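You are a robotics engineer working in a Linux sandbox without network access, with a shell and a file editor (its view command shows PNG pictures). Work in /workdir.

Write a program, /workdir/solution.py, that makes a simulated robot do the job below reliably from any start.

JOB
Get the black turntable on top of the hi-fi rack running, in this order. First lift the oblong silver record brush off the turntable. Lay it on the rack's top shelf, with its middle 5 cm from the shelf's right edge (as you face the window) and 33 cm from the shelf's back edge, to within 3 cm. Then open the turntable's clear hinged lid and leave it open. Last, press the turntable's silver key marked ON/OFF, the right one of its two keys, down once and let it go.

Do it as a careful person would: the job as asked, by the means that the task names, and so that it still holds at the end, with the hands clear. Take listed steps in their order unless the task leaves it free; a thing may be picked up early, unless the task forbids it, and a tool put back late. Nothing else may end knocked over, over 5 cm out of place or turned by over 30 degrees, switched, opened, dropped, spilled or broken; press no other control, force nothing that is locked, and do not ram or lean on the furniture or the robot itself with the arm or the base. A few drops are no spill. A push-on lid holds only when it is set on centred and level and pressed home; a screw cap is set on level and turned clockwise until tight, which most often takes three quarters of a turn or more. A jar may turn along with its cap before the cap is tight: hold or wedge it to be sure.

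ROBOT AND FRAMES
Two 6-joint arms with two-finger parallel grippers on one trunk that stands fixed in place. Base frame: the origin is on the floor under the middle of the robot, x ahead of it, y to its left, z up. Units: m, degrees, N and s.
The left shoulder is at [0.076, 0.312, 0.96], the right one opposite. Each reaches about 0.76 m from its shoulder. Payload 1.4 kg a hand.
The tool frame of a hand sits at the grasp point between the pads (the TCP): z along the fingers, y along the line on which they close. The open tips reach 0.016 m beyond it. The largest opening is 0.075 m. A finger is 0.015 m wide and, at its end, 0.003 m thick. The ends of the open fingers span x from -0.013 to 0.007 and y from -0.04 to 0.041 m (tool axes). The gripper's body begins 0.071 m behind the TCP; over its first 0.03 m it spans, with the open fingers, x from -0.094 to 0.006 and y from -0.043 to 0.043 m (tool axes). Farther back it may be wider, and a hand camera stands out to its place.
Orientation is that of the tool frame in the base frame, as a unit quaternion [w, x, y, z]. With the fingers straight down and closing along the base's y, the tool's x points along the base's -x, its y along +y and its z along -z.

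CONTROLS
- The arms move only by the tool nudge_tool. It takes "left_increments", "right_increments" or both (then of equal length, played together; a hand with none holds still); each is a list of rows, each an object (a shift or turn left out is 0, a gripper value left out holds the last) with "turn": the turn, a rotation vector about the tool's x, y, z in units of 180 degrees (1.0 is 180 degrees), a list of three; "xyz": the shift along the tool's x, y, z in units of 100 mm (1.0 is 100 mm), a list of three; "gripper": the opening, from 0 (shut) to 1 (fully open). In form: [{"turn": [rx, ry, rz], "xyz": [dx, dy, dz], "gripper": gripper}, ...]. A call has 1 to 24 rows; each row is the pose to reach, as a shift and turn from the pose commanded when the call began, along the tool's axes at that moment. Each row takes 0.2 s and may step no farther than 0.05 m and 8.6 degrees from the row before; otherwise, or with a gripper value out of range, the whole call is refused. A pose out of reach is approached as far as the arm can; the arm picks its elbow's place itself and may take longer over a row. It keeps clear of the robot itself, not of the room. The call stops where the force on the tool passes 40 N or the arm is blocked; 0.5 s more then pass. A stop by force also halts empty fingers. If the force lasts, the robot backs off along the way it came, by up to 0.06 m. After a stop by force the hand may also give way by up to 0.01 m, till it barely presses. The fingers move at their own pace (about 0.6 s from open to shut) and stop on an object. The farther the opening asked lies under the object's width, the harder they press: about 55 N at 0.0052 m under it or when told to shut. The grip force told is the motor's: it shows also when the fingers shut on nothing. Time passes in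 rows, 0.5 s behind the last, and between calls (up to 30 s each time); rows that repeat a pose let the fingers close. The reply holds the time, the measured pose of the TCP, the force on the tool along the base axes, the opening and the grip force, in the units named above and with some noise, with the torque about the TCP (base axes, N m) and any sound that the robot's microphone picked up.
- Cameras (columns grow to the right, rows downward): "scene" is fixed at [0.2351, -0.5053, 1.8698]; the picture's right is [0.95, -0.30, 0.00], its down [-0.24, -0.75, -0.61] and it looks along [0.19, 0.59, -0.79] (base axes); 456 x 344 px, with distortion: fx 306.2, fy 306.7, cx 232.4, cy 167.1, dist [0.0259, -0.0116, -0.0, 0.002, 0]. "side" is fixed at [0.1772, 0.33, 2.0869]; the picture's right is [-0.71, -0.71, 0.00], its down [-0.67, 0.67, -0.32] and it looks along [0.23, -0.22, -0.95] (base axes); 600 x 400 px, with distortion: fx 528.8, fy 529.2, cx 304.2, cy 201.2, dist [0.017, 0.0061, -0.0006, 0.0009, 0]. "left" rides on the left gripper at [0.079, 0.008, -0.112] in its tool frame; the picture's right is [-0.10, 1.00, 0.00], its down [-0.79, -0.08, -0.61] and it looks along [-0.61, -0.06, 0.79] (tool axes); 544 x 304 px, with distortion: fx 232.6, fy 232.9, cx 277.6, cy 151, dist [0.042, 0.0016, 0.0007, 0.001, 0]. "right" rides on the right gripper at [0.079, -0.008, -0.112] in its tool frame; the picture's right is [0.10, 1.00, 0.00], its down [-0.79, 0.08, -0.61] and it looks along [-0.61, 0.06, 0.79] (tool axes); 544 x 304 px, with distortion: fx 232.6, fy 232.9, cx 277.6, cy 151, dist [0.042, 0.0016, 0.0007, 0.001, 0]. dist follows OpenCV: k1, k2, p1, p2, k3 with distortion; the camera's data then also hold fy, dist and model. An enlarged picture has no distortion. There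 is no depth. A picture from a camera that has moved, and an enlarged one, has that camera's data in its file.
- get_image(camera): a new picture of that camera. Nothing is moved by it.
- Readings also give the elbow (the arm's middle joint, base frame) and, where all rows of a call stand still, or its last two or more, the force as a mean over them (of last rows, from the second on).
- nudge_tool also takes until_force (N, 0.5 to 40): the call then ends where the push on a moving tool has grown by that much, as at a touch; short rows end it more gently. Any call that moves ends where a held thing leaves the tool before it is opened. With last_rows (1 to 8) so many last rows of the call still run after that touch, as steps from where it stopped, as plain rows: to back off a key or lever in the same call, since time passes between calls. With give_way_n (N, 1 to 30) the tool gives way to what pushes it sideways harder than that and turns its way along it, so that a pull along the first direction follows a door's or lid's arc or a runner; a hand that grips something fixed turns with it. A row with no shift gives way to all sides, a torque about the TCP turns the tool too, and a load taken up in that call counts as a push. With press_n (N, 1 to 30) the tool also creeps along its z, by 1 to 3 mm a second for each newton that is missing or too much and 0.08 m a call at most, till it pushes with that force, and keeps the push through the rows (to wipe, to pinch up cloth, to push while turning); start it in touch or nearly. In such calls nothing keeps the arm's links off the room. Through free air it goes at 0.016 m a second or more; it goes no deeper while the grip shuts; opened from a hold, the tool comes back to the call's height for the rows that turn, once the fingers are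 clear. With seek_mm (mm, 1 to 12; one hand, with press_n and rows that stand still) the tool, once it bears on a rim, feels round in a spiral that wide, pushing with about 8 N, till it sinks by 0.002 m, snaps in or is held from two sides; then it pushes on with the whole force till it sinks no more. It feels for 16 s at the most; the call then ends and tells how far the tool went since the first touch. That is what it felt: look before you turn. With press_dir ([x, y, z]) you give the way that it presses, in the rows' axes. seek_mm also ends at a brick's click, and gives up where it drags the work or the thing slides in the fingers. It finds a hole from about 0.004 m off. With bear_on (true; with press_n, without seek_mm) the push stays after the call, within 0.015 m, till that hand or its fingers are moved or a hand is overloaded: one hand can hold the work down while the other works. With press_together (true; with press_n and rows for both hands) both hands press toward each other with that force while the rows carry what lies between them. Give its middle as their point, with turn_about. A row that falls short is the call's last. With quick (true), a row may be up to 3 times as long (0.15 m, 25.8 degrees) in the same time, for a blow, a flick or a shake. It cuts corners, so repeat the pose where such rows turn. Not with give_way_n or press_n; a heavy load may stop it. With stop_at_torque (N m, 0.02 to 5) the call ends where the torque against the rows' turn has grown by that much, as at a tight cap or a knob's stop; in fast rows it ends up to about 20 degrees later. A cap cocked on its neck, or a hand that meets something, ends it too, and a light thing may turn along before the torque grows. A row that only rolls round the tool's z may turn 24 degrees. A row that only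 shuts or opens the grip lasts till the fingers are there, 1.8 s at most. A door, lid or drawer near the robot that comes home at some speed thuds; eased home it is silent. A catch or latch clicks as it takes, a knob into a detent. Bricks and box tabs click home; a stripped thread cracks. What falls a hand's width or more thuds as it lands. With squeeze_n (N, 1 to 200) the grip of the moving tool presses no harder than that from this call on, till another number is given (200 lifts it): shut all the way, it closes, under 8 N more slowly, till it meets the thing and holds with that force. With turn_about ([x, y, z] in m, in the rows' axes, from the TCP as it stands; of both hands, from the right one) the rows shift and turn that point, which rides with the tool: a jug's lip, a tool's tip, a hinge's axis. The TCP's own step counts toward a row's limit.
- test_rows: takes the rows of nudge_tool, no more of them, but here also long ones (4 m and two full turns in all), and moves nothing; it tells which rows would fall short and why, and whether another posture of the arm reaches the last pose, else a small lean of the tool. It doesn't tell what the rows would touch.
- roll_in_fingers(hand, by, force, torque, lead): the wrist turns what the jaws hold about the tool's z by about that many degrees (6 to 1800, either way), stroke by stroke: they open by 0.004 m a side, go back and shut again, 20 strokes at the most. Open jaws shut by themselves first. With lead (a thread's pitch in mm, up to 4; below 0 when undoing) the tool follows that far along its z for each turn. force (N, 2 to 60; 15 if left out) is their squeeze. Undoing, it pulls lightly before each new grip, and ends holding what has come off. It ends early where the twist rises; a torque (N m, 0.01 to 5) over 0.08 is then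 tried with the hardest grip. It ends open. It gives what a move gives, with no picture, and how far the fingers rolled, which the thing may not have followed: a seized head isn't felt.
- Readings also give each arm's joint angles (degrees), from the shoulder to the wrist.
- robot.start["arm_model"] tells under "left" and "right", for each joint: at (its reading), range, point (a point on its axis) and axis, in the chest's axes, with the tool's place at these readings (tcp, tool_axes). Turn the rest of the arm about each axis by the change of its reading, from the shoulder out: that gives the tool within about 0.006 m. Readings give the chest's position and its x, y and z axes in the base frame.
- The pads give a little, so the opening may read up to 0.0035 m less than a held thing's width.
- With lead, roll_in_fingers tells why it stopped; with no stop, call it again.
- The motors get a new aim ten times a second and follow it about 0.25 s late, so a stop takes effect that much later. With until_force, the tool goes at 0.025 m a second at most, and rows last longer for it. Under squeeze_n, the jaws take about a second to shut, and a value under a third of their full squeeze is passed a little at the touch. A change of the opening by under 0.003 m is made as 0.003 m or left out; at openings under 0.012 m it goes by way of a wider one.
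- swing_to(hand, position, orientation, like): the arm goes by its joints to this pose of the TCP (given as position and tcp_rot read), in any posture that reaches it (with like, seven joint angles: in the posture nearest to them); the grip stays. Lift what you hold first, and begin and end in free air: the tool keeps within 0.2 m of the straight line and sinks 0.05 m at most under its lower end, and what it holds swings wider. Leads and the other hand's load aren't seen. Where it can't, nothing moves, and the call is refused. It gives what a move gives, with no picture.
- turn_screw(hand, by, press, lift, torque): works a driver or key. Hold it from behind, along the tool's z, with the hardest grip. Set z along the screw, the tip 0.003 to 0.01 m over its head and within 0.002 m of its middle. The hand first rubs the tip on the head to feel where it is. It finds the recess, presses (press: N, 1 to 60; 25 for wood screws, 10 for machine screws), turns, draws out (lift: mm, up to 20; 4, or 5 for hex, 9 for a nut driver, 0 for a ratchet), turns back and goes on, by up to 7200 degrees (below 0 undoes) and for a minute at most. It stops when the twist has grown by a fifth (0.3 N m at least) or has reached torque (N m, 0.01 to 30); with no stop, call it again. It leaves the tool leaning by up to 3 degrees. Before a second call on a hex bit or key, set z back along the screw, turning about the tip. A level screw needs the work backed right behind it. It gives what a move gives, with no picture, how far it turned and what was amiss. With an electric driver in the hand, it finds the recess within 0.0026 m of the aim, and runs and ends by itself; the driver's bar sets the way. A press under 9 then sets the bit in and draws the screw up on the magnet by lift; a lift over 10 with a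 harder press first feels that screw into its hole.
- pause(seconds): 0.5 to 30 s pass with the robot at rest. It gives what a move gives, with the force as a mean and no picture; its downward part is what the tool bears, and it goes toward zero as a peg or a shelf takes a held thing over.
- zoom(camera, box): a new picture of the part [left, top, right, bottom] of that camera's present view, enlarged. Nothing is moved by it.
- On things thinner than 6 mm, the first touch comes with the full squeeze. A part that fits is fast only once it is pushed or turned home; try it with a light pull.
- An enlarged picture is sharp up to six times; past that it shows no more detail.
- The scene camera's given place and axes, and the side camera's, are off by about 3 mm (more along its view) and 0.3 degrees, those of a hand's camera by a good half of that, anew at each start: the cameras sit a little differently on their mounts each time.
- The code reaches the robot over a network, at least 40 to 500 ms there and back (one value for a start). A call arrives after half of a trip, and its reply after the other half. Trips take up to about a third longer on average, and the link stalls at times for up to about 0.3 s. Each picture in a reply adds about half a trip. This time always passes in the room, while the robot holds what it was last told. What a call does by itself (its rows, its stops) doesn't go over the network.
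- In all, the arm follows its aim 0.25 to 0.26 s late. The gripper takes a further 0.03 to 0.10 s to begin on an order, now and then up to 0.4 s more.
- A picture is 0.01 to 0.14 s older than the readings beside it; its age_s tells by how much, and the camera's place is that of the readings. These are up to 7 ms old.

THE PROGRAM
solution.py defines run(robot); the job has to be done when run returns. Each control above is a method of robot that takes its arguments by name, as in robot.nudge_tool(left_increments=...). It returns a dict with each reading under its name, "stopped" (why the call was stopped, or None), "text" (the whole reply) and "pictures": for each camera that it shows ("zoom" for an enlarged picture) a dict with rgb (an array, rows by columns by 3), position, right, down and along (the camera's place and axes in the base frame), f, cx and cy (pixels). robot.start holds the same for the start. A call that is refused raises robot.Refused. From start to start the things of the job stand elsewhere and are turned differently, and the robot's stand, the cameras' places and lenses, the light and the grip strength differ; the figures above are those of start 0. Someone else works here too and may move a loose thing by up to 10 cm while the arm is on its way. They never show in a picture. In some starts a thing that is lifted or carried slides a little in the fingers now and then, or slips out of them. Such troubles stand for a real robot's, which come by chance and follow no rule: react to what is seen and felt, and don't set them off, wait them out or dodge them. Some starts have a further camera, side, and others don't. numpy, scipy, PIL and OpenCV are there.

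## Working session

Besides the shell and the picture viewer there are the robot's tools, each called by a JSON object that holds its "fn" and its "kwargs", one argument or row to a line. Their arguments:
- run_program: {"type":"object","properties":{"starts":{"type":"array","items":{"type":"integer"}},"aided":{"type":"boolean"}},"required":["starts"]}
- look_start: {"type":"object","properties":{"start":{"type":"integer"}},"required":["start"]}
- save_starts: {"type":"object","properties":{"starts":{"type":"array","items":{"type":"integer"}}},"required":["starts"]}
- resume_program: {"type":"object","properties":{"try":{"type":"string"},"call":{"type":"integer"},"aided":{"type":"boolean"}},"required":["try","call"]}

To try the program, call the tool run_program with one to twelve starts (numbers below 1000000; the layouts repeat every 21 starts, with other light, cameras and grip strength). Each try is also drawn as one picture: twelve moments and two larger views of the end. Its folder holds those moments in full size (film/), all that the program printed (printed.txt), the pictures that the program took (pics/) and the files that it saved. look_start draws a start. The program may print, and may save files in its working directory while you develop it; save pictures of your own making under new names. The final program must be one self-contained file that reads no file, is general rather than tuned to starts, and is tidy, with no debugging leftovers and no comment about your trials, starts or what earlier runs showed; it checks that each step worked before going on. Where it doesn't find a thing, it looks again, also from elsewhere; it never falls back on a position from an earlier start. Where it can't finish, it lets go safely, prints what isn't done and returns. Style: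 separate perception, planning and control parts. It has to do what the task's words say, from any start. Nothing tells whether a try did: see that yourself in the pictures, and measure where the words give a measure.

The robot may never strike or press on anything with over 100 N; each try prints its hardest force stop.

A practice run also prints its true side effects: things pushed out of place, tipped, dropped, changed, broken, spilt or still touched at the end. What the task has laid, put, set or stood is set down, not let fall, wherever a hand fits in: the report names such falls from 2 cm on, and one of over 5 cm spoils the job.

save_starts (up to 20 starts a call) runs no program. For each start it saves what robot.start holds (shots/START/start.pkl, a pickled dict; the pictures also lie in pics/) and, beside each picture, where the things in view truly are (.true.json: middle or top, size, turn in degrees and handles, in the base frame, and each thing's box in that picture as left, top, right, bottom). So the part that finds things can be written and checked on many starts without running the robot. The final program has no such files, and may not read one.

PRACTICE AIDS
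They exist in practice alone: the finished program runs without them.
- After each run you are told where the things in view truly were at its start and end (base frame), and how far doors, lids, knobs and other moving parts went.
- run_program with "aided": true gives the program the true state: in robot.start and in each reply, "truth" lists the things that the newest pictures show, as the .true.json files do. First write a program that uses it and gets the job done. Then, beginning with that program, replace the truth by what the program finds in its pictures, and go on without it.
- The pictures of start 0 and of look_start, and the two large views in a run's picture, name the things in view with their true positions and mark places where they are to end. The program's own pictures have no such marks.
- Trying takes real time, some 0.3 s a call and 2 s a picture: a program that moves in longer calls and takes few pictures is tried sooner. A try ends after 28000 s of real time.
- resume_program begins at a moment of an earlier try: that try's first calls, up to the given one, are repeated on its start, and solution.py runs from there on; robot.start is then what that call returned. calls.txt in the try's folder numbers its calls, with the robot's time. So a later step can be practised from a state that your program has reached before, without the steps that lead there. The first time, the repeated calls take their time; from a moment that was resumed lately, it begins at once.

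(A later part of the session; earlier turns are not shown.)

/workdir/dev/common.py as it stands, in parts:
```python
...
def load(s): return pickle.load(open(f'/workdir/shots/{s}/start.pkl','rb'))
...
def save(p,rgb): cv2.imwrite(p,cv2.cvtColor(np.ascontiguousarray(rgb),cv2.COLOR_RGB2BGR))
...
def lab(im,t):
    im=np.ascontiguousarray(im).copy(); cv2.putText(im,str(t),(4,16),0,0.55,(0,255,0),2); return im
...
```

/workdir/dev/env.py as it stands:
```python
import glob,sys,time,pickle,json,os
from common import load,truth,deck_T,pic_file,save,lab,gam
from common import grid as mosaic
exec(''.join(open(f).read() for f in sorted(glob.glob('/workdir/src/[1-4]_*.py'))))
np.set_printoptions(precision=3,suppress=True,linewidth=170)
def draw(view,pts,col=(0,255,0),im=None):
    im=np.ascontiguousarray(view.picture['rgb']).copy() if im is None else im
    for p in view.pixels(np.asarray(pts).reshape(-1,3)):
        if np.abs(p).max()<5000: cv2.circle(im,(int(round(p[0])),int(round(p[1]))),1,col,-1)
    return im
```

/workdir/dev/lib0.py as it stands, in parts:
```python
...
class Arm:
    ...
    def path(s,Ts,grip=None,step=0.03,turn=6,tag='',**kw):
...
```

{"fn": "run_program", "kwargs": {
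  "starts": [2,8,5,3],
  "aided": true
}}

```text
start 2: the program ran to its end; ended at 203 s after 139 calls; force stops 0; side effects: none; picture: runs/014_start2/film.png
truly, at the start (base frame, m): carbon record brush middle [0.628, 0.131, 1.062], turned 0.0 degrees; turntable lid middle [0.621, 0.204, 1.028], turned to -0.0 degrees (shut 0.0, open 75.0); black turntable start key middle [0.465, 0.039, 0.98], slid to -0.0 (shut 0.0, open 0.002); brass weight middle [0.465, 0.386, 0.986], turned -90.0 degrees; fir cone middle [0.501, -0.528, 0.967], turned -96.0 degrees; stylus box lid middle [0.509, 0.487, 0.916], turned to -0.0 degrees (shut 0.0, open 105.0); stylus box middle [0.51, 0.487, 0.899], turned -90.0 degrees; red ornament middle [0.45, -0.049, 0.649], turned -90.0 degrees; disc player next key middle [0.448, 0.016, 0.701], slid to -0.0 (shut 0.0, open 0.002); right speaker grille middle [0.423, -0.599, 0.639], turned -102.0 degrees; black turntable speed key middle [0.465, 0.079, 0.98], slid to -0.0 (shut 0.0, open 0.002); disc player back key middle [0.448, 0.052, 0.701], slid to -0.0 (shut 0.0, open 0.002); disc player power key middle [0.448, 0.385, 0.675], slid to -0.0 (shut 0.0, open 0.002); disc player stop key middle [0.448, 0.092, 0.701], slid to -0.0 (shut 0.0, open 0.002); right loudspeaker middle [0.541, -0.624, 0.638], turned -102.0 degrees; black turntable cue lever middle [0.682, 0.024, 0.985], turned to -0.0 degrees (shut 0.0, open 50.0)
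truly, at the end (base frame, m): carbon record brush middle [0.531, -0.081, 0.904], turned 22.0 degrees; turntable lid middle [0.803, 0.204, 1.187], turned to 71.8 degrees (shut 0.0, open 75.0); black turntable start key middle [0.465, 0.039, 0.98], slid to -0.0 (shut 0.0, open 0.002); fir cone middle [0.501, -0.528, 0.967], turned -96.0 degrees; brass weight middle [0.465, 0.386, 0.986], turned -90.0 degrees; stylus box lid middle [0.509, 0.487, 0.916], turned to -0.0 degrees (shut 0.0, open 105.0); fir cone middle [0.449, -0.655, 0.965], turned 76.0 degrees; black turntable speed key middle [0.465, 0.079, 0.98], slid to -0.0 (shut 0.0, open 0.002)
truly, parts that move: turntable lid turns from 0 (shut) to 75 (open) degrees: -0 at the start, -0 to 71.8 on the way, 71.8 at the end; black turntable start key slides from 0 (shut) to 2 (open) mm: -0 at the start, -0 to 2 on the way, -0 at the end; stylus box lid turns from 0 (shut) to 105 (open) degrees: -0 at the start, -0 to -0 on the way, -0 at the end; disc player next key slides from 0 (shut) to 2 (open) mm: -0 at the start, -0 to -0 on the way, -0 at the end; black turntable speed key slides from 0 (shut) to 2 (open) mm: -0 at the start, -0 to -0 on the way, -0 at the end; disc player back key slides from 0 (shut) to 2 (open) mm: -0 at the start, -0 to -0 on the way, -0 at the end; disc player power key slides from 0 (shut) to 2 (open) mm: -0 at the start, -0 to -0 on the way, -0 at the end; disc player stop key slides from 0 (shut) to 2 (open) mm: -0 at the start, -0 to -0 on the way, -0 at the end
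Done: the brush lies on the shelf, the lid is open and the turntable runs.

start 8: the program ran to its end; ended at 202 s after 133 calls; force stops 0; side effects: none; picture: runs/014_start8/film.png
truly, at the start (base frame, m): carbon record brush middle [0.554, -0.119, 1.062], turned -45.0 degrees; turntable lid middle [0.654, -0.154, 1.028], turned to -0.0 degrees (shut 0.0, open 75.0); black turntable start key middle [0.427, -0.16, 0.98], slid to -0.0 (shut 0.0, open 0.002); red ornament middle [0.354, -0.211, 0.649], turned -135.0 degrees; black turntable cue lever middle [0.57, -0.324, 0.985], turned to -0.0 degrees (shut 0.0, open 50.0); black turntable speed key middle [0.455, -0.132, 0.98], slid to -0.0 (shut 0.0, open 0.002); fir cone middle [0.051, -0.587, 0.967], turned -141.0 degrees; brass weight middle [0.672, 0.086, 0.986], turned -135.0 degrees; black turntable arm tube middle [0.629, -0.341, 1.022], turned to -0.1 degrees (shut 0.0, open 14.0); black turntable tonearm middle [0.634, -0.346, 1.016], turned to -0.0 degrees (shut 0.0, open 51.0); fir cone middle [0.619, -0.004, 0.791], turned -131.0 degrees; disc player pause key middle [0.479, -0.083, 0.701], slid to -0.0 (shut 0.0, open 0.002); disc player open key middle [0.543, -0.02, 0.701], slid to -0.0 (shut 0.0, open 0.002); disc player play key middle [0.508, -0.055, 0.701], slid to -0.0 (shut 0.0, open 0.002); stylus box middle [0.776, 0.125, 0.899], turned -135.0 degrees; stylus box lid middle [0.775, 0.126, 0.916], turned to -0.0 degrees (shut 0.0, open 105.0)
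truly, at the end (base frame, m): carbon record brush middle [0.39, -0.3, 0.904], turned -19.0 degrees; turntable lid middle [0.787, -0.287, 1.188], turned to 73.6 degrees (shut 0.0, open 75.0); black turntable start key middle [0.427, -0.16, 0.98], slid to -0.0 (shut 0.0, open 0.002); fir cone middle [0.051, -0.587, 0.967], turned -141.0 degrees; fir cone middle [-0.075, -0.639, 0.965], turned 31.0 degrees; black turntable cue lever middle [0.57, -0.324, 0.985], turned to -0.0 degrees (shut 0.0, open 50.0); black turntable arm tube middle [0.629, -0.341, 1.022], turned to -0.1 degrees (shut 0.0, open 14.0); brass weight middle [0.672, 0.086, 0.986], turned -135.0 degrees; black turntable speed key middle [0.455, -0.132, 0.98], slid to -0.0 (shut 0.0, open 0.002); black turntable tonearm middle [0.634, -0.346, 1.016], turned to 0.0 degrees (shut 0.0, open 51.0)
truly, parts that move: turntable lid turns from 0 (shut) to 75 (open) degrees: -0 at the start, -0 to 73.6 on the way, 73.6 at the end; black turntable start key slides from 0 (shut) to 2 (open) mm: -0 at the start, -0 to 2 on the way, -0 at the end; black turntable cue lever turns from 0 (shut) to 50 (open) degrees: -0 at the start, -0 to -0 on the way, -0 at the end; black turntable speed key slides from 0 (shut) to 2 (open) mm: -0 at the start, -0 to -0 on the way, -0 at the end; black turntable arm tube turns from 0 (shut) to 14 (open) degrees: -0.1 at the start, -0.1 to -0.1 on the way, -0.1 at the end; black turntable tonearm turns from 0 (shut) to 51 (open) degrees: -0 at the start, -0 to -0 on the way, 0 at the end; disc player pause key slides from 0 (shut) to 2 (open) mm: -0 at the start, -0 to -0 on the way, -0 at the end; disc player open key slides from 0 (shut) to 2 (open) mm: -0 at the start, -0 to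 -0 on the way, -0 at the end
Done: the brush lies on the shelf, the lid is open and the turntable runs.

start 5: the program ran to its end; ended at 187 s after 119 calls; force stops 0; side effects: none; picture: runs/014_start5/film.png
truly, at the start (base frame, m): carbon record brush middle [0.508, 0.135, 1.062], turned 0.0 degrees; turntable lid middle [0.571, 0.254, 1.028], turned to -0.0 degrees (shut 0.0, open 75.0); black turntable start key middle [0.415, 0.089, 0.98], slid to -0.0 (shut 0.0, open 0.002); brass weight middle [0.415, 0.436, 0.986], turned -90.0 degrees; fir cone middle [0.451, -0.478, 0.967], turned -96.0 degrees; stylus box lid middle [0.459, 0.537, 0.916], turned to -0.0 degrees (shut 0.0, open 105.0); stylus box middle [0.46, 0.537, 0.899], turned -90.0 degrees; right speaker grille middle [0.373, -0.549, 0.639], turned -102.0 degrees; right loudspeaker middle [0.491, -0.574, 0.638], turned -102.0 degrees; red ornament middle [0.4, 0.001, 0.649], turned -90.0 degrees; black turntable speed key middle [0.415, 0.129, 0.98], slid to -0.0 (shut 0.0, open 0.002); record middle [0.59, 0.304, 0.995], turned -90.0 degrees; black turntable platter middle [0.59, 0.304, 0.981], turned to -0.0 degrees (shut 0.0, open 360.0); disc player power key middle [0.398, 0.435, 0.675], slid to -0.0 (shut 0.0, open 0.002); disc player next key middle [0.398, 0.066, 0.701], slid to -0.0 (shut 0.0, open 0.002); disc tray middle [0.491, 0.375, 0.726], slid to 0.0 (shut 0.0, open 0.15)
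truly, at the end (base frame, m): carbon record brush middle [0.478, -0.054, 0.904], turned 13.0 degrees; turntable lid middle [0.761, 0.254, 1.188], turned to 73.9 degrees (shut 0.0, open 75.0); black turntable start key middle [0.415, 0.089, 0.98], slid to -0.0 (shut 0.0, open 0.002); fir cone middle [0.451, -0.478, 0.967], turned -96.0 degrees; brass weight middle [0.415, 0.436, 0.986], turned -90.0 degrees; fir cone middle [0.399, -0.605, 0.965], turned 76.0 degrees; stylus box lid middle [0.459, 0.537, 0.916], turned to -0.0 degrees (shut 0.0, open 105.0); stylus box middle [0.46, 0.537, 0.899], turned -90.0 degrees; black turntable speed key middle [0.415, 0.129, 0.98], slid to -0.0 (shut 0.0, open 0.002)
truly, parts that move: turntable lid turns from 0 (shut) to 75 (open) degrees: -0 at the start, -0 to 73.9 on the way, 73.9 at the end; black turntable start key slides from 0 (shut) to 2 (open) mm: -0 at the start, -0 to 2 on the way, -0 at the end; stylus box lid turns from 0 (shut) to 105 (open) degrees: -0 at the start, -0 to -0 on the way, -0 at the end; black turntable speed key slides from 0 (shut) to 2 (open) mm: -0 at the start, -0 to -0 on the way, -0 at the end; black turntable platter turns from 0 (shut) to 360 (open) degrees: -0 at the start, -0 to 811.8 on the way, 811.8 at the end; disc player power key slides from 0 (shut) to 2 (open) mm: -0 at the start, -0 to -0 on the way, -0 at the end; disc player next key slides from 0 (shut) to 2 (open) mm: -0 at the start, -0 to -0 on the way, -0 at the end; disc tray slides from 0 (shut) to 150 (open) mm: 0 at the start, 0 to 0 on the way, 0 at the end
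Done: the brush lies on the shelf, the lid is open and the turntable runs.

start 3: the program ran to its end; ended at 196 s after 124 calls; force stops 0; side effects: none; picture: runs/014_start3/film.png
truly, at the start (base frame, m): carbon record brush middle [0.509, -0.01, 1.062], turned 0.0 degrees; turntable lid middle [0.621, 0.204, 1.028], turned to -0.0 degrees (shut 0.0, open 75.0); black turntable start key middle [0.465, 0.039, 0.98], slid to -0.0 (shut 0.0, open 0.002); brass weight middle [0.465, 0.386, 0.986], turned -90.0 degrees; fir cone middle [0.501, -0.528, 0.967], turned -96.0 degrees; stylus box lid middle [0.509, 0.487, 0.916], turned to -0.0 degrees (shut 0.0, open 105.0); stylus box middle [0.51, 0.487, 0.899], turned -90.0 degrees; red ornament middle [0.45, -0.049, 0.649], turned -90.0 degrees; disc player next key middle [0.448, 0.016, 0.701], slid to -0.0 (shut 0.0, open 0.002); right speaker grille middle [0.423, -0.599, 0.639], turned -102.0 degrees; black turntable speed key middle [0.465, 0.079, 0.98], slid to -0.0 (shut 0.0, open 0.002); disc player back key middle [0.448, 0.052, 0.701], slid to -0.0 (shut 0.0, open 0.002); disc player power key middle [0.448, 0.385, 0.675], slid to -0.0 (shut 0.0, open 0.002); disc player stop key middle [0.448, 0.092, 0.701], slid to -0.0 (shut 0.0, open 0.002); right loudspeaker middle [0.541, -0.624, 0.638], turned -102.0 degrees; black turntable cue lever middle [0.682, 0.024, 0.985], turned to -0.0 degrees (shut 0.0, open 50.0)
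truly, at the end (base frame, m): carbon record brush middle [0.535, -0.098, 0.904], turned 24.0 degrees; turntable lid middle [0.807, 0.204, 1.188], turned to 73.0 degrees (shut 0.0, open 75.0); black turntable start key middle [0.465, 0.039, 0.98], slid to -0.0 (shut 0.0, open 0.002); fir cone middle [0.501, -0.528, 0.967], turned -96.0 degrees; brass weight middle [0.465, 0.386, 0.986], turned -90.0 degrees; stylus box lid middle [0.509, 0.487, 0.916], turned to -0.0 degrees (shut 0.0, open 105.0); fir cone middle [0.449, -0.655, 0.965], turned 76.0 degrees; black turntable speed key middle [0.465, 0.079, 0.98], slid to -0.0 (shut 0.0, open 0.002)
truly, parts that move: turntable lid turns from 0 (shut) to 75 (open) degrees: -0 at the start, -0 to 73 on the way, 73 at the end; black turntable start key slides from 0 (shut) to 2 (open) mm: -0 at the start, -0 to 2 on the way, -0 at the end; stylus box lid turns from 0 (shut) to 105 (open) degrees: -0 at the start, -0 to -0 on the way, -0 at the end; disc player next key slides from 0 (shut) to 2 (open) mm: -0 at the start, -0 to -0 on the way, -0 at the end; black turntable speed key slides from 0 (shut) to 2 (open) mm: -0 at the start, -0 to -0 on the way, -0 at the end; disc player back key slides from 0 (shut) to 2 (open) mm: -0 at the start, -0 to -0 on the way, -0 at the end; disc player power key slides from 0 (shut) to 2 (open) mm: -0 at the start, -0 to -0 on the way, -0 at the end; disc player stop key slides from 0 (shut) to 2 (open) mm: -0 at the start, -0 to -0 on the way, -0 at the end
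the left arm stopped: stopped in row 3 (left hand): the arm was blocked (hand on something outside); the commanded pose is now the measured one
Done: the brush lies on the shelf, the lid is open and the turntable runs.
```

```bash
cd /workdir
sed -e 's/ | b\[[^|]*lid/ lid/' runs/014_start3/trace.txt | sed -n '/PLAN Stroke/,$p' | cut -c1-170; grep -h "deck error" runs/014*/trace.txt
```

```text
 40  49.0 PLAN Stroke(side='left', tool_point=array([0.007, 0.   , 0.016]), lid_point=array([-0.205,  0.04 ,  1.   ]), yaw=0, pitch=90, first=0, last=20.0)
 41  55.3 l move [-245 39 1011] p90 lag [1 -1 4] F [-0 -0 -0] [-2 -2 5] op0  lid -0.0  
 42  56.6 l rub_li [-231 40 1002] p89 lag [-2 -0 -5] F [5 -0 -1] [-6 -1 0] op0  lid -0.0  
 43  58.3 l push [-230 39 1004] p89 lag [-9 -1 -37] F [11 0 1] [-8 0 -6] op0  lid -0.0  
 44  59.2 l push [-230 39 1003] p89 lag [-10 -1 -37] F [16 0 -0] [-12 -0 -3] op0  lid -0.0  
 45  60.3 l push [-230 39 1004] p88 lag [-10 -2 -48] F [9 0 2] [-8 0 -7] op0  lid 0.0  
 46  62.3 l push [-232 39 999] p86 lag [0 0 0] F [0 0 0] [-2 1 -0] op0  lid -0.0 stopped in row 3 (left hand): the arm was blocked (hand on something outside); the comman
 47  63.2 l relax [-231 39 1001] p87 lag [0 -0 2] F [-0 0 -0] [-3 -0 1] op0  lid -0.0  {'stops so far': 1}
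 48  64.5 l rub_li [-254 41 1012] p91 lag [2 1 5] F [-5 -0 0] [-1 3 4] op0  lid -0.0  {'stops so far': 1}
 49  69.2 l move [-451 271 1036] p31 lag [0 -0 -2] F [-1 -0 1] [-1 -3 -3] op0  lid -0.0  {'stops so far': 1}
 51  69.2   SEE find_lid (30.5, 1.0612719458774018)  lid -0.0
 51  69.2 PLAN Stroke(side='left', tool_point=array([0.007, 0.   , 0.016]), lid_point=array([-0.205,  0.04 ,  1.   ]), yaw=0, pitch=90, first=0, last=20.0)
 52  74.4 l move [-243 39 1017] p92 lag [3 -1 10] F [-4 0 -0] [-2 -0 2] op0  lid -0.0  {'stops so far': 1}
 53  75.7 l rub_li [-231 39 1009] p91 lag [-2 -1 2] F [9 -0 -2] [-10 -1 3] op0  lid -0.0  {'stops so far': 1}
 54  77.4 l push [-230 39 1009] p91 lag [-11 -1 -34] F [20 0 -1] [-18 -2 -1] op0  lid -0.0  {'stops so far': 1}
 55  78.3 l push [-230 39 1009] p91 lag [-12 -1 -34] F [23 0 -2] [-18 0 -2] op0  lid -0.0  {'stops so far': 1}
 56  79.4 l push [-229 39 1011] p89 lag [-11 -1 -44] F [16 0 0] [-11 -2 -8] op0  lid 0.0  {'stops so far': 1}
 57  80.5 l push [-229 39 1011] p88 lag [-12 -2 -55] F [15 0 1] [-14 0 -7] op0  lid 0.0  {'stops so far': 1}
 58  81.6 l push [-229 38 1012] p88 lag [-12 -2 -67] F [15 0 3] [-11 -1 -10] op0  lid 0.0  {'stops so far': 1}
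 59  82.7 l push [-229 38 1013] p88 lag [-12 -2 -80] F [16 0 4] [-16 -0 -4] op0  lid 0.2  {'stops so far': 1}
 60  83.8 l push [-229 39 1021] p89 lag [-11 -2 -85] F [20 0 4] [-18 -2 -10] op0  lid 1.3  {'stops so far': 1}
 61  84.8 l push [-228 38 1034] p91 lag [-11 -2 -80] F [24 0 3] [-21 -1 -10] op0  lid 3.5  {'stops so far': 1}
 62  85.7 l push [-227 39 1043] p90 lag [-11 -2 -78] F [23 0 3] [-20 -1 -12] op0  lid 4.7  {'stops so far': 1}
 63  86.6 l push [-226 39 1049] p89 lag [-11 -2 -78] F [23 0 3] [-20 -1 -9] op0  lid 5.4  {'stops so far': 1}
 64  87.6 l push [-226 38 1051] p89 lag [-11 -2 -79] F [23 0 3] [-20 -2 -11] op0  lid 5.8  {'stops so far': 1}
 65  88.7 l push [-225 38 1052] p89 lag [-11 -2 -79] F [22 0 3] [-24 -3 -9] op0  lid 6.0  {'stops so far': 1}
 66  89.6 l push [-225 38 1053] p89 lag [-11 -2 -80] F [23 0 3] [-25 -2 -9] op0  lid 6.1  {'stops so far': 1}
 67  90.5 l push [-225 38 1055] p88 lag [-12 -2 -80] F [24 0 3] [-24 -2 -10] op0  lid 6.3  {'stops so far': 1}
 68  91.4 l push [-225 38 1056] p89 lag [-12 -2 -81] F [24 0 3] [-22 -3 -7] op0  lid 6.5  {'stops so far': 1}
 69  92.3 l push [-225 38 1061] p89 lag [-11 -2 -77] F [25 0 3] [-22 -2 -7] op0  lid 7.4  {'stops so far': 1}
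 70  93.2 l push [-223 38 1077] p91 lag [-11 -2 -67] F [27 0 3] [-24 -1 -6] op0  lid 9.8  {'stops so far': 1}
 71  94.3 l push [-214 38 1153] p103 lag [-4 -2 -5] F [10 0 1] [-4 -1 -1] op0  lid 16.5  {'stops so far': 1}
 72  95.2 l relax [-215 39 1157] p103 lag [-1 1 4] F [1 0 -0] [2 0 1] op0  lid 16.5  {'stops so far': 1}
 73  96.5 l rub_li [-222 41 1160] p91 lag [-1 1 1] F [1 0 -0] [-0 -1 -4] op0  lid 16.5  {'stops so far': 1}
 74 100.8 l move [-451 270 1035] p31 lag [0 -1 -3] F [-1 -0 1] [0 -2 -2] op0  lid 16.5  {'stops so far': 1}
 76 100.8   SEE find_lid (16.0, 2.819686091837117)  lid 16.5
 76 100.8 PLAN Stroke(side='left', tool_point=array([-0.042,  0.   , -0.019]), lid_point=array([-0.205, -0.04 ,  0.967]), yaw=0, pitch=90, first=16.0, last=62.0)
 77 107.0 l move [-203 -39 1004] p91 lag [-1 1 5] F [6 -0 -2] [-4 0 2] op0  lid 16.5  {'stops so far': 1}
 78 108.6 l move [-182 -40 1005] p91 lag [-0 0 5] F [3 -0 -1] [-6 1 2] op0  lid 16.5  {'stops so far': 1}
 79 110.3 l push [-176 -41 1032] p91 lag [-0 -1 2] F [1 -0 -1] [-0 0 -5] op0  lid 16.5  {'stops so far': 1}
 80 111.8 l push [-174 -40 1041] p88 lag [-6 0 -16] F [7 -1 -0] [-5 0 -6] op0  lid 16.5  {'stops so far': 1}
 81 113.7 l push [-167 -40 1064] p90 lag [-5 0 -33] F [3 -0 2] [-4 1 -10] op0  lid 19.6  {'stops so far': 1}
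 82 115.4 l push [-156 -41 1096] p92 lag [-2 -1 -35] F [1 -0 3] [-2 -1 -10] op0  lid 24.2  {'stops so far': 1}
 83 116.9 l push [-145 -41 1127] p92 lag [-4 -1 -27] F [5 -0 2] [-5 2 -8] op0  lid 28.9  {'stops so far': 1}
 84 118.8 l push [-130 -41 1167] p93 lag [-4 -2 -31] F [7 -0 2] [-4 0 -6] op0  lid 34.5  {'stops so far': 1}
 85 121.1 l push [-108 -40 1211] p96 lag [-2 -3 -33] F [6 0 3] [-4 -1 -6] op0  lid 41.4  {'stops so far': 1}
 86 123.0 l push [-78 -40 1244] p96 lag [-1 -4 -30] F [6 0 3] [-5 -1 -4] op0  lid 48.1  {'stops so far': 1}
 87 124.7 l push [-48 -39 1270] p95 lag [-3 -3 -20] F [5 0 2] [-8 0 -10] op0  lid 54.2  {'stops so far': 1}
 88 126.4 l push [-19 -39 1290] p95 lag [-6 -3 -9] F [6 0 1] [-8 0 -8] op0  lid 59.5  {'stops so far': 1}
 89 127.7 l push [1 -39 1303] p95 lag [-7 -3 -1] F [6 -0 1] [-9 1 -9] op0  lid 63.1  {'stops so far': 1}
 90 128.6 l relax [1 -40 1304] p95 lag [-1 -1 1] F [0 0 0] [0 -1 -3] op0  lid 63.1  {'stops so far': 1}
 91 130.9 l lift_l [-43 -39 1263] p90 lag [-1 1 6] F [1 0 -0] [6 -1 4] op0  lid 63.1  {'stops so far': 1}
 93 137.9 l move [-449 273 1039] p31 lag [2 2 1] F [-1 0 -0] [1 2 2] op0  lid 63.1  {'stops so far': 1}
 95 137.9   SEE find_lid (63.5, 2.951683814087573)  lid 63.1
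 95 137.9 PLAN Stroke(side='left', tool_point=array([0.007, 0.   , 0.016]), lid_point=array([-0.028,  0.04 ,  1.041]), yaw=0, pitch=115, first=63.5, last=71.5)
 97 146.3 l move [-0 41 1203] p116 lag [-5 1 12] F [7 -0 1] [-5 -1 -0] op0  lid 63.1  {'stops so far': 1}
 98 149.0 l move [98 41 1211] p117 lag [-7 1 20] F [14 -0 3] [-8 0 -2] op0  lid 63.1  {'stops so far': 1}
 99 150.3 l push [113 40 1217] p118 lag [-5 -1 15] F [9 -0 2] [-12 0 -4] op0  lid 65.5  {'stops so far': 1}
100 151.6 l push [127 41 1220] p117 lag [-8 0 29] F [3 -0 -0] [-14 -0 -3] op0  lid 69.1  {'stops so far': 1}
101 152.7 l push [139 41 1223] p117 lag [-9 1 29] F [7 -0 1] [-18 1 -4] op0  lid 71.9  {'stops so far': 1}
102 154.0 l push [151 41 1211] p115 lag [-9 1 31] F [12 -0 2] [-3 -0 1] op0  lid 73.0  {'stops so far': 1}
103 155.5 l relax [148 42 1223] p116 lag [-3 0 12] F [-11 -0 -4] [6 1 1] op0  lid 73.0  {'stops so far': 1}
104 157.6 l lift_l [43 41 1210] p116 lag [1 1 13] F [-16 0 -4] [8 0 2] op0  lid 73.0  {'stops so far': 1}
106 165.6 l move [-450 273 1038] p31 lag [1 2 0] F [-1 -0 0] [0 2 1] op0  lid 73.0  {'stops so far': 1}
108 165.6   SEE find_lid (72.5, 2.7490866159611125)  lid 73.0
108 165.6 PLAN ('left', -10.0, 30.0)
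110 173.9 l move [-178 -215 1073] p32 lag [-1 -0 14] F [1 -1 -4] [-9 6 -7] op0  lid 73.0  {'stops so far': 1}
111 175.2 l move [-176 -215 1047] p31 lag [1 -1 8] F [0 -1 -2] [9 -7 5] op0  lid 73.0  {'stops so far': 1}
112 175.2   SEE find_start_key (array([-0.17 , -0.224,  0.986]), 1.106088669289483)  lid 73.0
113 177.2 l move [-172 -222 1036] p32 lag [1 2 12] F [1 -1 -3] [1 -1 2] op0  lid 73.0  {'stops so far': 1}
114 177.2   SEE find_start_key (array([-0.172, -0.226,  0.985]), 1.1333781308703952)  lid 73.0
115 180.0 l press_ [-171 -224 1018] p31 lag [3 1 4] F [0 -0 -1] [5 -4 3] op0  lid 73.0  {'stops so far': 1}
116 181.1 l press_ [-174 -225 1011] p30 lag [2 1 3] F [0 -0 -1] [6 -4 4] op0  lid 73.0  {'stops so far': 1}
117 183.6 l push [-175 -225 1004] p31 lag [7 -2 19] F [0 -1 -5] [-7 7 -2] op0  lid 73.0  {'heard': 'click', 'stops so far': 1}
118 185.4 l push [-175 -224 1003] p31 lag [14 -5 32] F [0 -1 -7] [-0 -0 4] op0  lid 73.0  {'stops so far': 1}
119 187.5 l press_ [-178 -215 1069] p32 lag [-1 -1 10] F [0 -0 -3] [-9 6 -6] op0  lid 73.0  {'stops so far': 1}
121 195.1 l move [-450 271 1038] p30 lag [1 -0 -0] F [-1 0 0] [2 2 2] op0  lid 73.0  {'stops so far': 1}
124 195.1   SEE label_turned True  lid 73.0
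124 195.1   SEE label_turned True  lid 73.0
124 195.1 deck error [0 -3] 0.05 goal [-111 -345]  lid 73.0
139 202.7 deck error [-1 4] -0.12 goal [-112 -344]  | b[-109 -335 904][22 0] lid 71.8
124 195.1 deck error [0 -3] 0.05 goal [-111 -345]  | b[-105 -352 904][24 0] lid 73.0
119 186.8 deck error [4 -0] -0.17 goal [-113 -344]  | b[-112 -358 904][13 0] lid 73.9
133 201.6 deck error [-1 -0] 0.29 goal [-112 -343]  | b[-102 -340 904][26 0] lid 73.6
```

```bash
cd /workdir && sed -n '1,/PLAN Stroke/p' runs/014_start2/trace.txt | cut -c1-190 | grep -v set_do
```

```text
  1   0.0   SEE find_deck (array([0.635, 0.258, 0.   ]), 1.8076293)  | b[-12 -123 1062][0 0] lid -0.0
  2   0.0   SEE find_deck (array([0.639, 0.26 , 0.   ]), 2.1106284)  | b[-12 -123 1062][0 0] lid -0.0
  3   5.0 l move [-450 262 1038] p30 lag [0 -1 -0] F [-0 0 -0] [2 1 2] op75  | b[-12 -123 1062][0 0] lid -0.0  
  4   7.6 r move [-319 -558 1038] p31 lag [3 1 0] F [-1 -0 1] [2 1 2] op75  | b[-12 -123 1062][0 0] lid -0.0  
  8   7.6   SEE find_shelf (0.21799999999999997, -0.3940000000000001, 1.1286476661962772)  | b[-12 -123 1062][0 0] lid -0.0
 10   7.6   SEE brush [-11 -123 1044] -1 q0.74  | b[-12 -123 1062][0 0] lid -0.0
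 10   7.6   SEE brush [190 -307 886] 90 q0.26  | b[-12 -123 1062][0 0] lid -0.0
 10   7.6   SEE brush [-269 32 886] -82 q0.53  | b[-12 -123 1062][0 0] lid -0.0
 12   7.6   SEE brush [-12 -124 1044] 0 q0.74  | b[-12 -123 1062][0 0] lid -0.0
 12   7.6 PLAN Transfer(side='left', grip=Grip(pitch=47.0, along=0.02, height=0.024), take=Place(x=-0.012, y=-0.123, z=1.044, yaw=-7.5), put=Place(x=-0.13, y=-0.21, z=1.044, yaw=0.0))
 14  21.1 l move [-35 -121 1114] p54 lag [-2 1 6] F [1 -0 -1] [5 -2 4] op75  | b[-12 -123 1062][0 0] lid -0.0  
 17  21.1   SEE brush [-10 -123 1044] -0 q0.80  | b[-12 -123 1062][0 0] lid -0.0
 18  23.4 l take_b [-33 -121 1075] p48 lag [-0 0 7] F [1 -0 -1] [4 -3 5] op75  | b[-12 -123 1062][0 0] lid -0.0  
 19  26.4 l set_fi [-33 -121 1071] p47 lag [-1 1 3] F [1 -0 -1] [-2 0 0] op28  | b[-11 -118 1062][-7 0] lid -0.0  
 21  27.6 l move [-32 -121 1095] p51 lag [0 1 -13] F [-1 0 2] [-5 1 -6] op28  | b[-8 -116 1088][-7 4] lid -0.0  
 23  30.3 l move [-147 -210 1102] p46 lag [3 -0 -6] F [-1 0 2] [6 -4 3] op28  | b[-123 -202 1092][0 2] lid -0.0  
 33  39.6 l relax [-147 -211 1071] p48 lag [0 -0 1] F [0 -0 -0] [-2 2 -2] op28  | b[-123 -202 1063][0 1] lid -0.0  
 34  40.8 l set_fi [-147 -211 1071] p48 lag [1 1 1] F [-0 -0 -0] [-1 2 -1] op52  | b[-124 -202 1062][0 0] lid -0.0  
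 35  41.9 l move [-151 -209 1110] p47 lag [-1 1 2] F [0 0 -1] [-7 6 -7] op52  | b[-124 -202 1062][0 0] lid -0.0  
 37  50.1 l move [-449 265 1038] p30 lag [3 2 1] F [-0 -0 0] [1 2 2] op52  | b[-124 -202 1062][0 0] lid -0.0  
 39  50.1   SEE brush [-122 -203 1044] 0 q0.56  | b[-124 -202 1062][0 0] lid -0.0
 39  50.1 PLAN Transfer(side='right', grip=Grip(pitch=51.0, along=0.02, height=0.024), take=Place(x=-0.121, y=-0.202, z=1.044, yaw=8.5), put=Place(x=-0.112, y=-0.349, z=0.886, yaw=25))
 40  55.2 r move [-144 -206 1116] p58 lag [-2 -0 8] F [1 0 -1] [-0 1 1] op75  | b[-124 -202 1062][0 0] lid -0.0  
 43  55.2   SEE brush [-124 -201 1044] -1 q0.68  | b[-124 -202 1062][0 0] lid -0.0
 44  57.3 r take_b [-143 -206 1072] p51 lag [-1 -0 4] F [1 0 -1] [4 5 4] op75  | b[-124 -202 1062][0 0] lid -0.0  
 45  60.5 r set_fi [-144 -205 1069] p51 lag [-2 1 1] F [0 0 -0] [-2 -3 -1] op27  | b[-124 -186 1063][6 3] lid -0.0  
 47  61.9 r move [-141 -206 1092] p55 lag [0 0 -16] F [-1 -1 3] [3 2 -1] op27  | b[-121 -188 1088][6 5] lid -0.0  
 49  67.0 r move [-133 -358 953] p51 lag [-2 -0 3] F [2 1 -2] [4 2 2] op27  | b[-112 -336 952][23 2] lid -0.0  
 60  77.1 r relax [-128 -355 905] p53 lag [0 1 0] F [-0 -0 0] [0 0 0] op27  | b[-107 -334 906][23 2] lid -0.0  
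 61  78.3 r set_fi [-127 -356 905] p53 lag [0 -0 -0] F [-0 -0 0] [2 0 0] op52  | b[-109 -335 904][22 0] lid -0.0  
 62  79.7 r move [-132 -359 940] p50 lag [-2 -1 -10] F [-2 -1 3] [1 1 -3] op52  | b[-109 -335 904][22 0] lid -0.0  
 63  83.0 r move [-319 -560 1039] p30 lag [3 -0 1] F [-0 0 -0] [-1 2 -3] op52  | b[-109 -335 904][22 0] lid -0.0  
 65  83.0   SEE brush [-108 -336 886] 21 q0.79  | b[-109 -335 904][22 0] lid -0.0
 67  83.0 PLAN Stroke(side='left', tool_point=array([0.007, 0.   , 0.016]), lid_point=array([-0.205,  0.04 ,  1.   ]), yaw=0, pitch=90, first=0, last=20.0)
```

```bash
cd /workdir && for s in 2 5 8; do echo == $s; sed -e 's/ | b\[[^|]*lid/ lid/' runs/014_start$s/trace.txt | sed -n '/PLAN Stroke/,$p' | grep -E "push|PLAN|SEE" | sed -e 's/op0//; s/tool_point=array//; s/lid_point=array//' | cut -c11-130 | awk '/PLAN/{n++} n<=1 || (n==2 && NR%2) || /PLAN|SEE|click/' ; done
```

```text
== 2
PLAN Stroke(side='left', ([0.007, 0.   , 0.016]), ([-0.205,  0.04 ,  1.   ]), yaw=0, pitch=90, first=0, last=20.0)
l push [-225 41 1020] p92 lag [-4 1 -20] F [5 -0 1] [-2 0 -6]   lid -0.0  
l push [-224 41 1019] p92 lag [-8 1 -12] F [20 -0 -2] [-20 -0 4]   lid -0.0  
l push [-224 41 1019] p92 lag [-9 1 -13] F [23 -0 -3] [-21 1 3]   lid -0.0  
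l push [-224 41 1021] p88 lag [-9 1 -32] F [15 -0 -1] [-13 0 -6]   lid -0.0  
l push [-224 40 1021] p88 lag [-10 0 -38] F [13 -0 1] [-13 1 -3]   lid 0.0  
l push [-224 41 1022] p88 lag [-10 1 -47] F [14 -0 1] [-13 0 1]   lid 0.0  
l push [-224 41 1022] p88 lag [-11 1 -58] F [13 -0 2] [-13 0 -6]   lid 0.0  
l push [-224 40 1023] p88 lag [-11 0 -67] F [14 -0 3] [-13 1 -8]   lid 0.0  
l push [-223 41 1028] p89 lag [-10 1 -74] F [15 -0 4] [-16 2 -7]   lid 0.9  
l push [-222 40 1038] p90 lag [-9 0 -74] F [17 -0 4] [-19 1 -7]   lid 2.5  
l push [-221 41 1049] p90 lag [-10 1 -71] F [20 0 3] [-19 -0 -6]   lid 4.0  
l push [-218 41 1068] p92 lag [-8 1 -60] F [20 0 3] [-20 -1 -8]   lid 6.9  
l push [-210 40 1110] p96 lag [-4 0 -30] F [10 -0 2] [-10 2 -4]   lid 13.5  
l push [-203 41 1125] p91 lag [-9 1 -12] F [15 0 -0] [-16 0 -4]   lid 15.9  
l push [-198 40 1132] p89 lag [-11 0 -3] F [18 0 -1] [-18 2 -2]   lid 17.4  
l push [-193 41 1141] p90 lag [-11 1 3] F [18 0 -2] [-19 1 -2]   lid 19.3  
  SEE find_lid (19.0, 3.7454945251295704)  lid 19.3
PLAN Stroke(side='left', ([-0.042,  0.   , -0.019]), ([-0.205, -0.04 ,  0.967]), yaw=0, pitch=90, first=19.0, last=62.0)
l push [-166 -40 1059] p89 lag [-3 0 -14] F [1 -0 1] [-4 0 -4]   lid 19.3  
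l push [-153 -40 1099] p90 lag [-3 0 -41] F [3 -0 3] [-6 -0 -2]   lid 25.2  
l push [-124 -40 1164] p93 lag [-1 -2 -42] F [3 -0 3] [-8 0 -7]   lid 35.2  
l push [-81 -39 1219] p93 lag [-0 -2 -32] F [3 -0 2] [-6 1 -7]   lid 45.6  
l push [-33 -39 1263] p92 lag [-3 -1 -12] F [3 -0 1] [-7 2 -6]   lid 55.4  
l push [4 -38 1287] p92 lag [-4 -0 -4] F [3 -0 1] [-8 1 -4]   lid 62.0  
  SEE find_lid (62.5, 3.715845306269779)  lid 62.0
PLAN Stroke(side='left', ([0.007, 0.   , 0.016]), ([-0.028, -0.02 ,  1.041]), yaw=0, pitch=115, first=62.5, last=70.5)
  SEE find_lid (72.0, 4.028230601702463)  lid 71.8
PLAN ('left', -10.0, 30.0)
  SEE find_start_key (array([-0.165, -0.226,  0.987]), 1.243589648522271)  lid 71.8
  SEE find_start_key (array([-0.167, -0.227,  0.987]), 1.2707239315244887)  lid 71.8
l push [-168 -226 1003] p30 lag [7 -2 16] F [0 -0 -4] [4 -2 7]   lid 71.8  {'heard': 'click'}
  SEE label_turned True  lid 71.8
  SEE label_turned True  lid 71.8
== 5
PLAN Stroke(side='left', ([0.007, 0.   , 0.016]), ([-0.205, -0.1  ,  1.   ]), yaw=0, pitch=90, first=0, last=20.0)
l push [-224 -98 1026] p93 lag [-1 0 -5] F [1 0 0] [-1 -2 1]   lid -0.0  
l push [-218 -96 1016] p92 lag [-1 1 -5] F [1 -0 0] [-3 0 -1]   lid -0.0  
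l push [-213 -97 1020] p92 lag [-3 -0 -6] F [8 -0 -1] [-8 1 -0]   lid -0.0  
l push [-212 -97 1020] p92 lag [-7 -0 -4] F [21 -1 -3] [-20 -0 3]   lid -0.0  
l push [-213 -96 1023] p89 lag [-10 0 -25] F [19 -1 -2] [-17 -2 -3]   lid 0.0  
l push [-213 -97 1023] p89 lag [-9 -0 -26] F [16 -0 -1] [-13 -1 -7]   lid 0.0  
l push [-213 -96 1022] p88 lag [-9 1 -31] F [14 -0 0] [-12 -2 -5]   lid 0.0  
l push [-214 -96 1022] p88 lag [-10 1 -37] F [15 -0 1] [-15 1 1]   lid 0.0  
l push [-213 -96 1022] p88 lag [-10 1 -45] F [15 -0 2] [-15 -1 -3]   lid 0.0  
l push [-213 -96 1024] p88 lag [-10 1 -51] F [15 -0 3] [-16 1 -6]   lid 0.2  
l push [-212 -96 1034] p90 lag [-9 2 -50] F [16 -0 3] [-17 0 -6]   lid 1.7  
l push [-206 -96 1061] p93 lag [-6 1 -34] F [13 -0 2] [-13 0 -2]   lid 5.9  
l push [-200 -97 1084] p93 lag [-6 -0 -21] F [13 -1 1] [-12 0 -5]   lid 9.6  
l push [-194 -96 1100] p91 lag [-7 -0 -8] F [14 -1 -1] [-16 2 -4]   lid 12.0  
l push [-189 -97 1110] p90 lag [-8 -1 1] F [15 -0 -2] [-16 -1 -1]   lid 14.0  
l push [-183 -97 1122] p91 lag [-8 -1 10] F [16 -1 -3] [-19 0 -1]   lid 16.0  
l push [-177 -98 1135] p91 lag [-8 -2 21] F [16 -0 -3] [-17 -0 -0]   lid 18.2  
  SEE find_lid (18.5, 2.5025016510498124)  lid 18.2
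PLAN Stroke(side='left', ([-0.042,  0.   , -0.019]), ([-0.205, -0.04 ,  0.967]), yaw=0, pitch=90, first=18.5, last=62.0)
l push [-173 -41 1044] p92 lag [-0 -1 -4] F [-0 -0 0] [0 -2 -3]   lid 18.2  
l push [-163 -41 1070] p89 lag [-4 -1 -44] F [2 0 4] [-3 -2 -3]   lid 21.6  
l push [-142 -41 1123] p91 lag [-2 -2 -45] F [2 0 4] [-4 -0 -9]   lid 29.9  
l push [-111 -41 1171] p91 lag [-1 -1 -40] F [2 0 3] [-5 -0 -8]   lid 38.3  
l push [-76 -40 1212] p91 lag [-0 -1 -40] F [3 -0 3] [-7 0 -8]   lid 46.4  
l push [-35 -40 1250] p91 lag [-0 -1 -28] F [3 -0 2] [-8 0 -9]   lid 54.8  
l push [6 -40 1276] p91 lag [-2 -1 -18] F [2 -0 1] [-8 1 -9]   lid 62.0  
  SEE find_lid (62.0, 2.753815680907049)  lid 62.0
PLAN Stroke(side='left', ([0.007, 0.   , 0.016]), ([ 0.002, -0.08 ,  1.041]), yaw=0, pitch=95, first=62.0, last=74.0)
  SEE find_lid (73.5, 2.861463040012674)  lid 73.9
PLAN ('left', 0.0, 25.0)
  SEE find_start_key (array([-0.175, -0.21 ,  0.976]), 1.2729301511340672)  lid 73.9
  SEE find_start_key (array([-0.175, -0.21 ,  0.976]), 1.2328191768222385)  lid 73.9
l push [-176 -211 993] p25 lag [5 -4 13] F [1 -0 -4] [2 -2 7]   lid 73.9  {'heard': 'click'}
  SEE label_turned True  lid 73.9
  SEE label_turned True  lid 73.9
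== 8
PLAN Stroke(side='left', ([0.007, 0.   , 0.016]), ([-0.205, -0.06 ,  1.   ]), yaw=0, pitch=90, first=0, last=20.0)
l push [-223 -65 1032] p95 lag [-3 3 -2] F [5 0 -0] [-3 2 -1]   lid -0.0  
l push [-217 -67 1023] p93 lag [-3 1 4] F [7 0 -1] [-8 6 1]   lid -0.0  
l push [-216 -67 1022] p93 lag [-10 2 -2] F [20 0 -3] [-17 14 2]   lid -0.0  
l push [-216 -67 1025] p90 lag [-12 2 -23] F [17 1 -2] [-14 13 -1]   lid -0.0  
l push [-216 -67 1025] p90 lag [-12 2 -23] F [17 1 -2] [-15 13 -2]   lid -0.0  
l push [-216 -67 1024] p89 lag [-12 2 -25] F [17 0 -1] [-16 14 -2]   lid -0.0  
l push [-217 -67 1024] p89 lag [-12 2 -25] F [17 1 -1] [-12 12 -2]   lid -0.0  
l push [-217 -67 1024] p89 lag [-12 2 -26] F [17 0 -1] [-13 12 -2]   lid -0.0  
l push [-216 -67 1025] p89 lag [-12 2 -28] F [17 0 -1] [-13 11 -1]   lid -0.0  
l push [-216 -67 1024] p89 lag [-12 1 -32] F [17 0 -1] [-14 13 -2]   lid -0.0  
l push [-216 -67 1025] p89 lag [-13 1 -34] F [17 0 -0] [-14 13 -1]   lid 0.0  
l push [-216 -67 1025] p89 lag [-13 1 -39] F [17 0 -0] [-11 12 -2]   lid 0.0  
l push [-216 -67 1026] p89 lag [-13 2 -42] F [17 0 0] [-12 13 -2]   lid 0.0  
l push [-216 -67 1026] p89 lag [-13 2 -46] F [18 0 1] [-12 12 -2]   lid 0.0  
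l push [-216 -66 1026] p88 lag [-13 3 -50] F [17 0 1] [-13 11 -3]   lid 0.0  
l push [-216 -66 1026] p88 lag [-13 2 -54] F [17 0 1] [-11 12 -1]   lid 0.0  
l push [-216 -67 1026] p88 lag [-14 2 -59] F [17 0 2] [-10 12 -1]   lid 0.0  
l push [-216 -66 1027] p88 lag [-14 2 -62] F [18 1 2] [-12 11 -4]   lid 0.0  
l push [-216 -66 1027] p88 lag [-14 3 -66] F [17 0 2] [-12 12 -4]   lid 0.0  
l push [-216 -66 1027] p89 lag [-13 2 -69] F [17 0 3] [-12 13 -6]   lid 0.1  
l push [-216 -66 1029] p89 lag [-13 3 -73] F [18 0 3] [-13 13 -6]   lid 0.3  
l push [-215 -66 1032] p89 lag [-13 2 -74] F [17 0 3] [-11 12 -2]   lid 0.7  
l push [-215 -66 1038] p90 lag [-13 3 -72] F [19 0 3] [-15 12 -6]   lid 1.7  
l push [-214 -66 1041] p89 lag [-13 3 -74] F [18 1 3] [-17 14 -6]   lid 2.1  
l push [-214 -66 1043] p89 lag [-13 3 -74] F [19 1 3] [-15 15 -5]   lid 2.4  
l push [-214 -66 1045] p89 lag [-13 3 -75] F [19 1 3] [-17 15 -6]   lid 2.6  
l push [-213 -66 1047] p89 lag [-13 3 -75] F [19 1 3] [-21 17 -6]   lid 3.0  
l push [-213 -65 1050] p89 lag [-13 4 -75] F [20 1 3] [-16 15 -2]   lid 3.4  
l push [-211 -66 1063] p90 lag [-11 3 -66] F [20 1 3] [-14 14 -4]   lid 5.5  
l push [-204 -66 1098] p94 lag [-7 3 -42] F [16 1 2] [-8 9 -3]   lid 11.0  
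l push [-194 -66 1129] p95 lag [-7 3 -18] F [12 1 1] [-10 11 -3]   lid 15.9  
l push [-188 -66 1141] p91 lag [-13 3 13] F [18 1 -2] [-14 14 -0]   lid 18.0  
  SEE find_lid (17.5, 3.3699291097570225)  lid 18.0
PLAN Stroke(side='right', ([-0.042,  0.   , -0.019]), ([-0.205, -0.13 ,  0.967]), yaw=15, pitch=90, first=17.5, last=62.
r push [-169 -124 1049] p90 lag [-1 0 -12] F [-0 0 2] [-0 -0 -2]   lid 18.1  
r push [-160 -124 1081] p90 lag [-5 2 -32] F [2 0 5] [4 5 -6]   lid 22.8  
r push [-138 -124 1127] p90 lag [-7 6 -32] F [2 0 4] [-2 2 -6]   lid 30.3  
r push [-109 -125 1173] p90 lag [-7 8 -29] F [2 0 4] [-2 2 -6]   lid 38.4  
r push [-73 -127 1216] p90 lag [-7 7 -21] F [3 0 3] [-7 -1 -8]   lid 46.7  
r push [-32 -126 1252] p91 lag [-8 10 -18] F [3 -0 2] [-9 -1 -8]   lid 55.0  
r push [6 -127 1277] p91 lag [-8 9 -12] F [3 0 1] [-9 -0 -7]   lid 61.8  
  SEE find_lid (61.5, 3.728318532382171)  lid 61.8
PLAN Stroke(side='right', ([0.007, 0.   , 0.016]), ([-0.028, -0.14 ,  1.041]), yaw=0, pitch=115, first=61.5, last=74.0)
  SEE find_lid (73.5, 4.131653517337895)  lid 73.6
PLAN ('right', 20.0, 25.0)
  SEE find_start_key (array([-0.165, -0.212,  0.976]), 1.1844399399651422)  lid 73.6
  SEE find_start_key (array([-0.167, -0.211,  0.977]), 1.1977655076980591)  lid 73.6
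r push [-167 -212 995] p25 lag [4 4 13] F [0 0 -5] [1 0 6]   lid 73.6  {'heard': 'click'}
  SEE label_turned True  lid 73.6
  SEE label_turned True  lid 73.6
```

```bash
cd /workdir && cat > dev/hands.py <<'E'
# hands.py RUNGLOB : mosaic of the hand views in the logs (not the key ones)
from env import *
ims=[]
for d in sorted(sum([glob.glob('/workdir/runs/'+g) for g in sys.argv[1:]],[])):
    if not os.path.exists(d+'/log.pkl'): continue
    L=pickle.load(open(d+'/log.pkl','rb'))
    for name,n,a,r,t in L:
        if name=='hand' and a[2]>0.01:
            im=a[0][1]['rgb']; 
            ims.append(lab(im[:,100:450],'%s c%d'%(os.path.basename(d)[4:],n)))
save('/workdir/v/show.png',mosaic(ims,4))
E
cd dev && python hands.py '014_start[258]' '014_start3'
```

```text
(no output)
```

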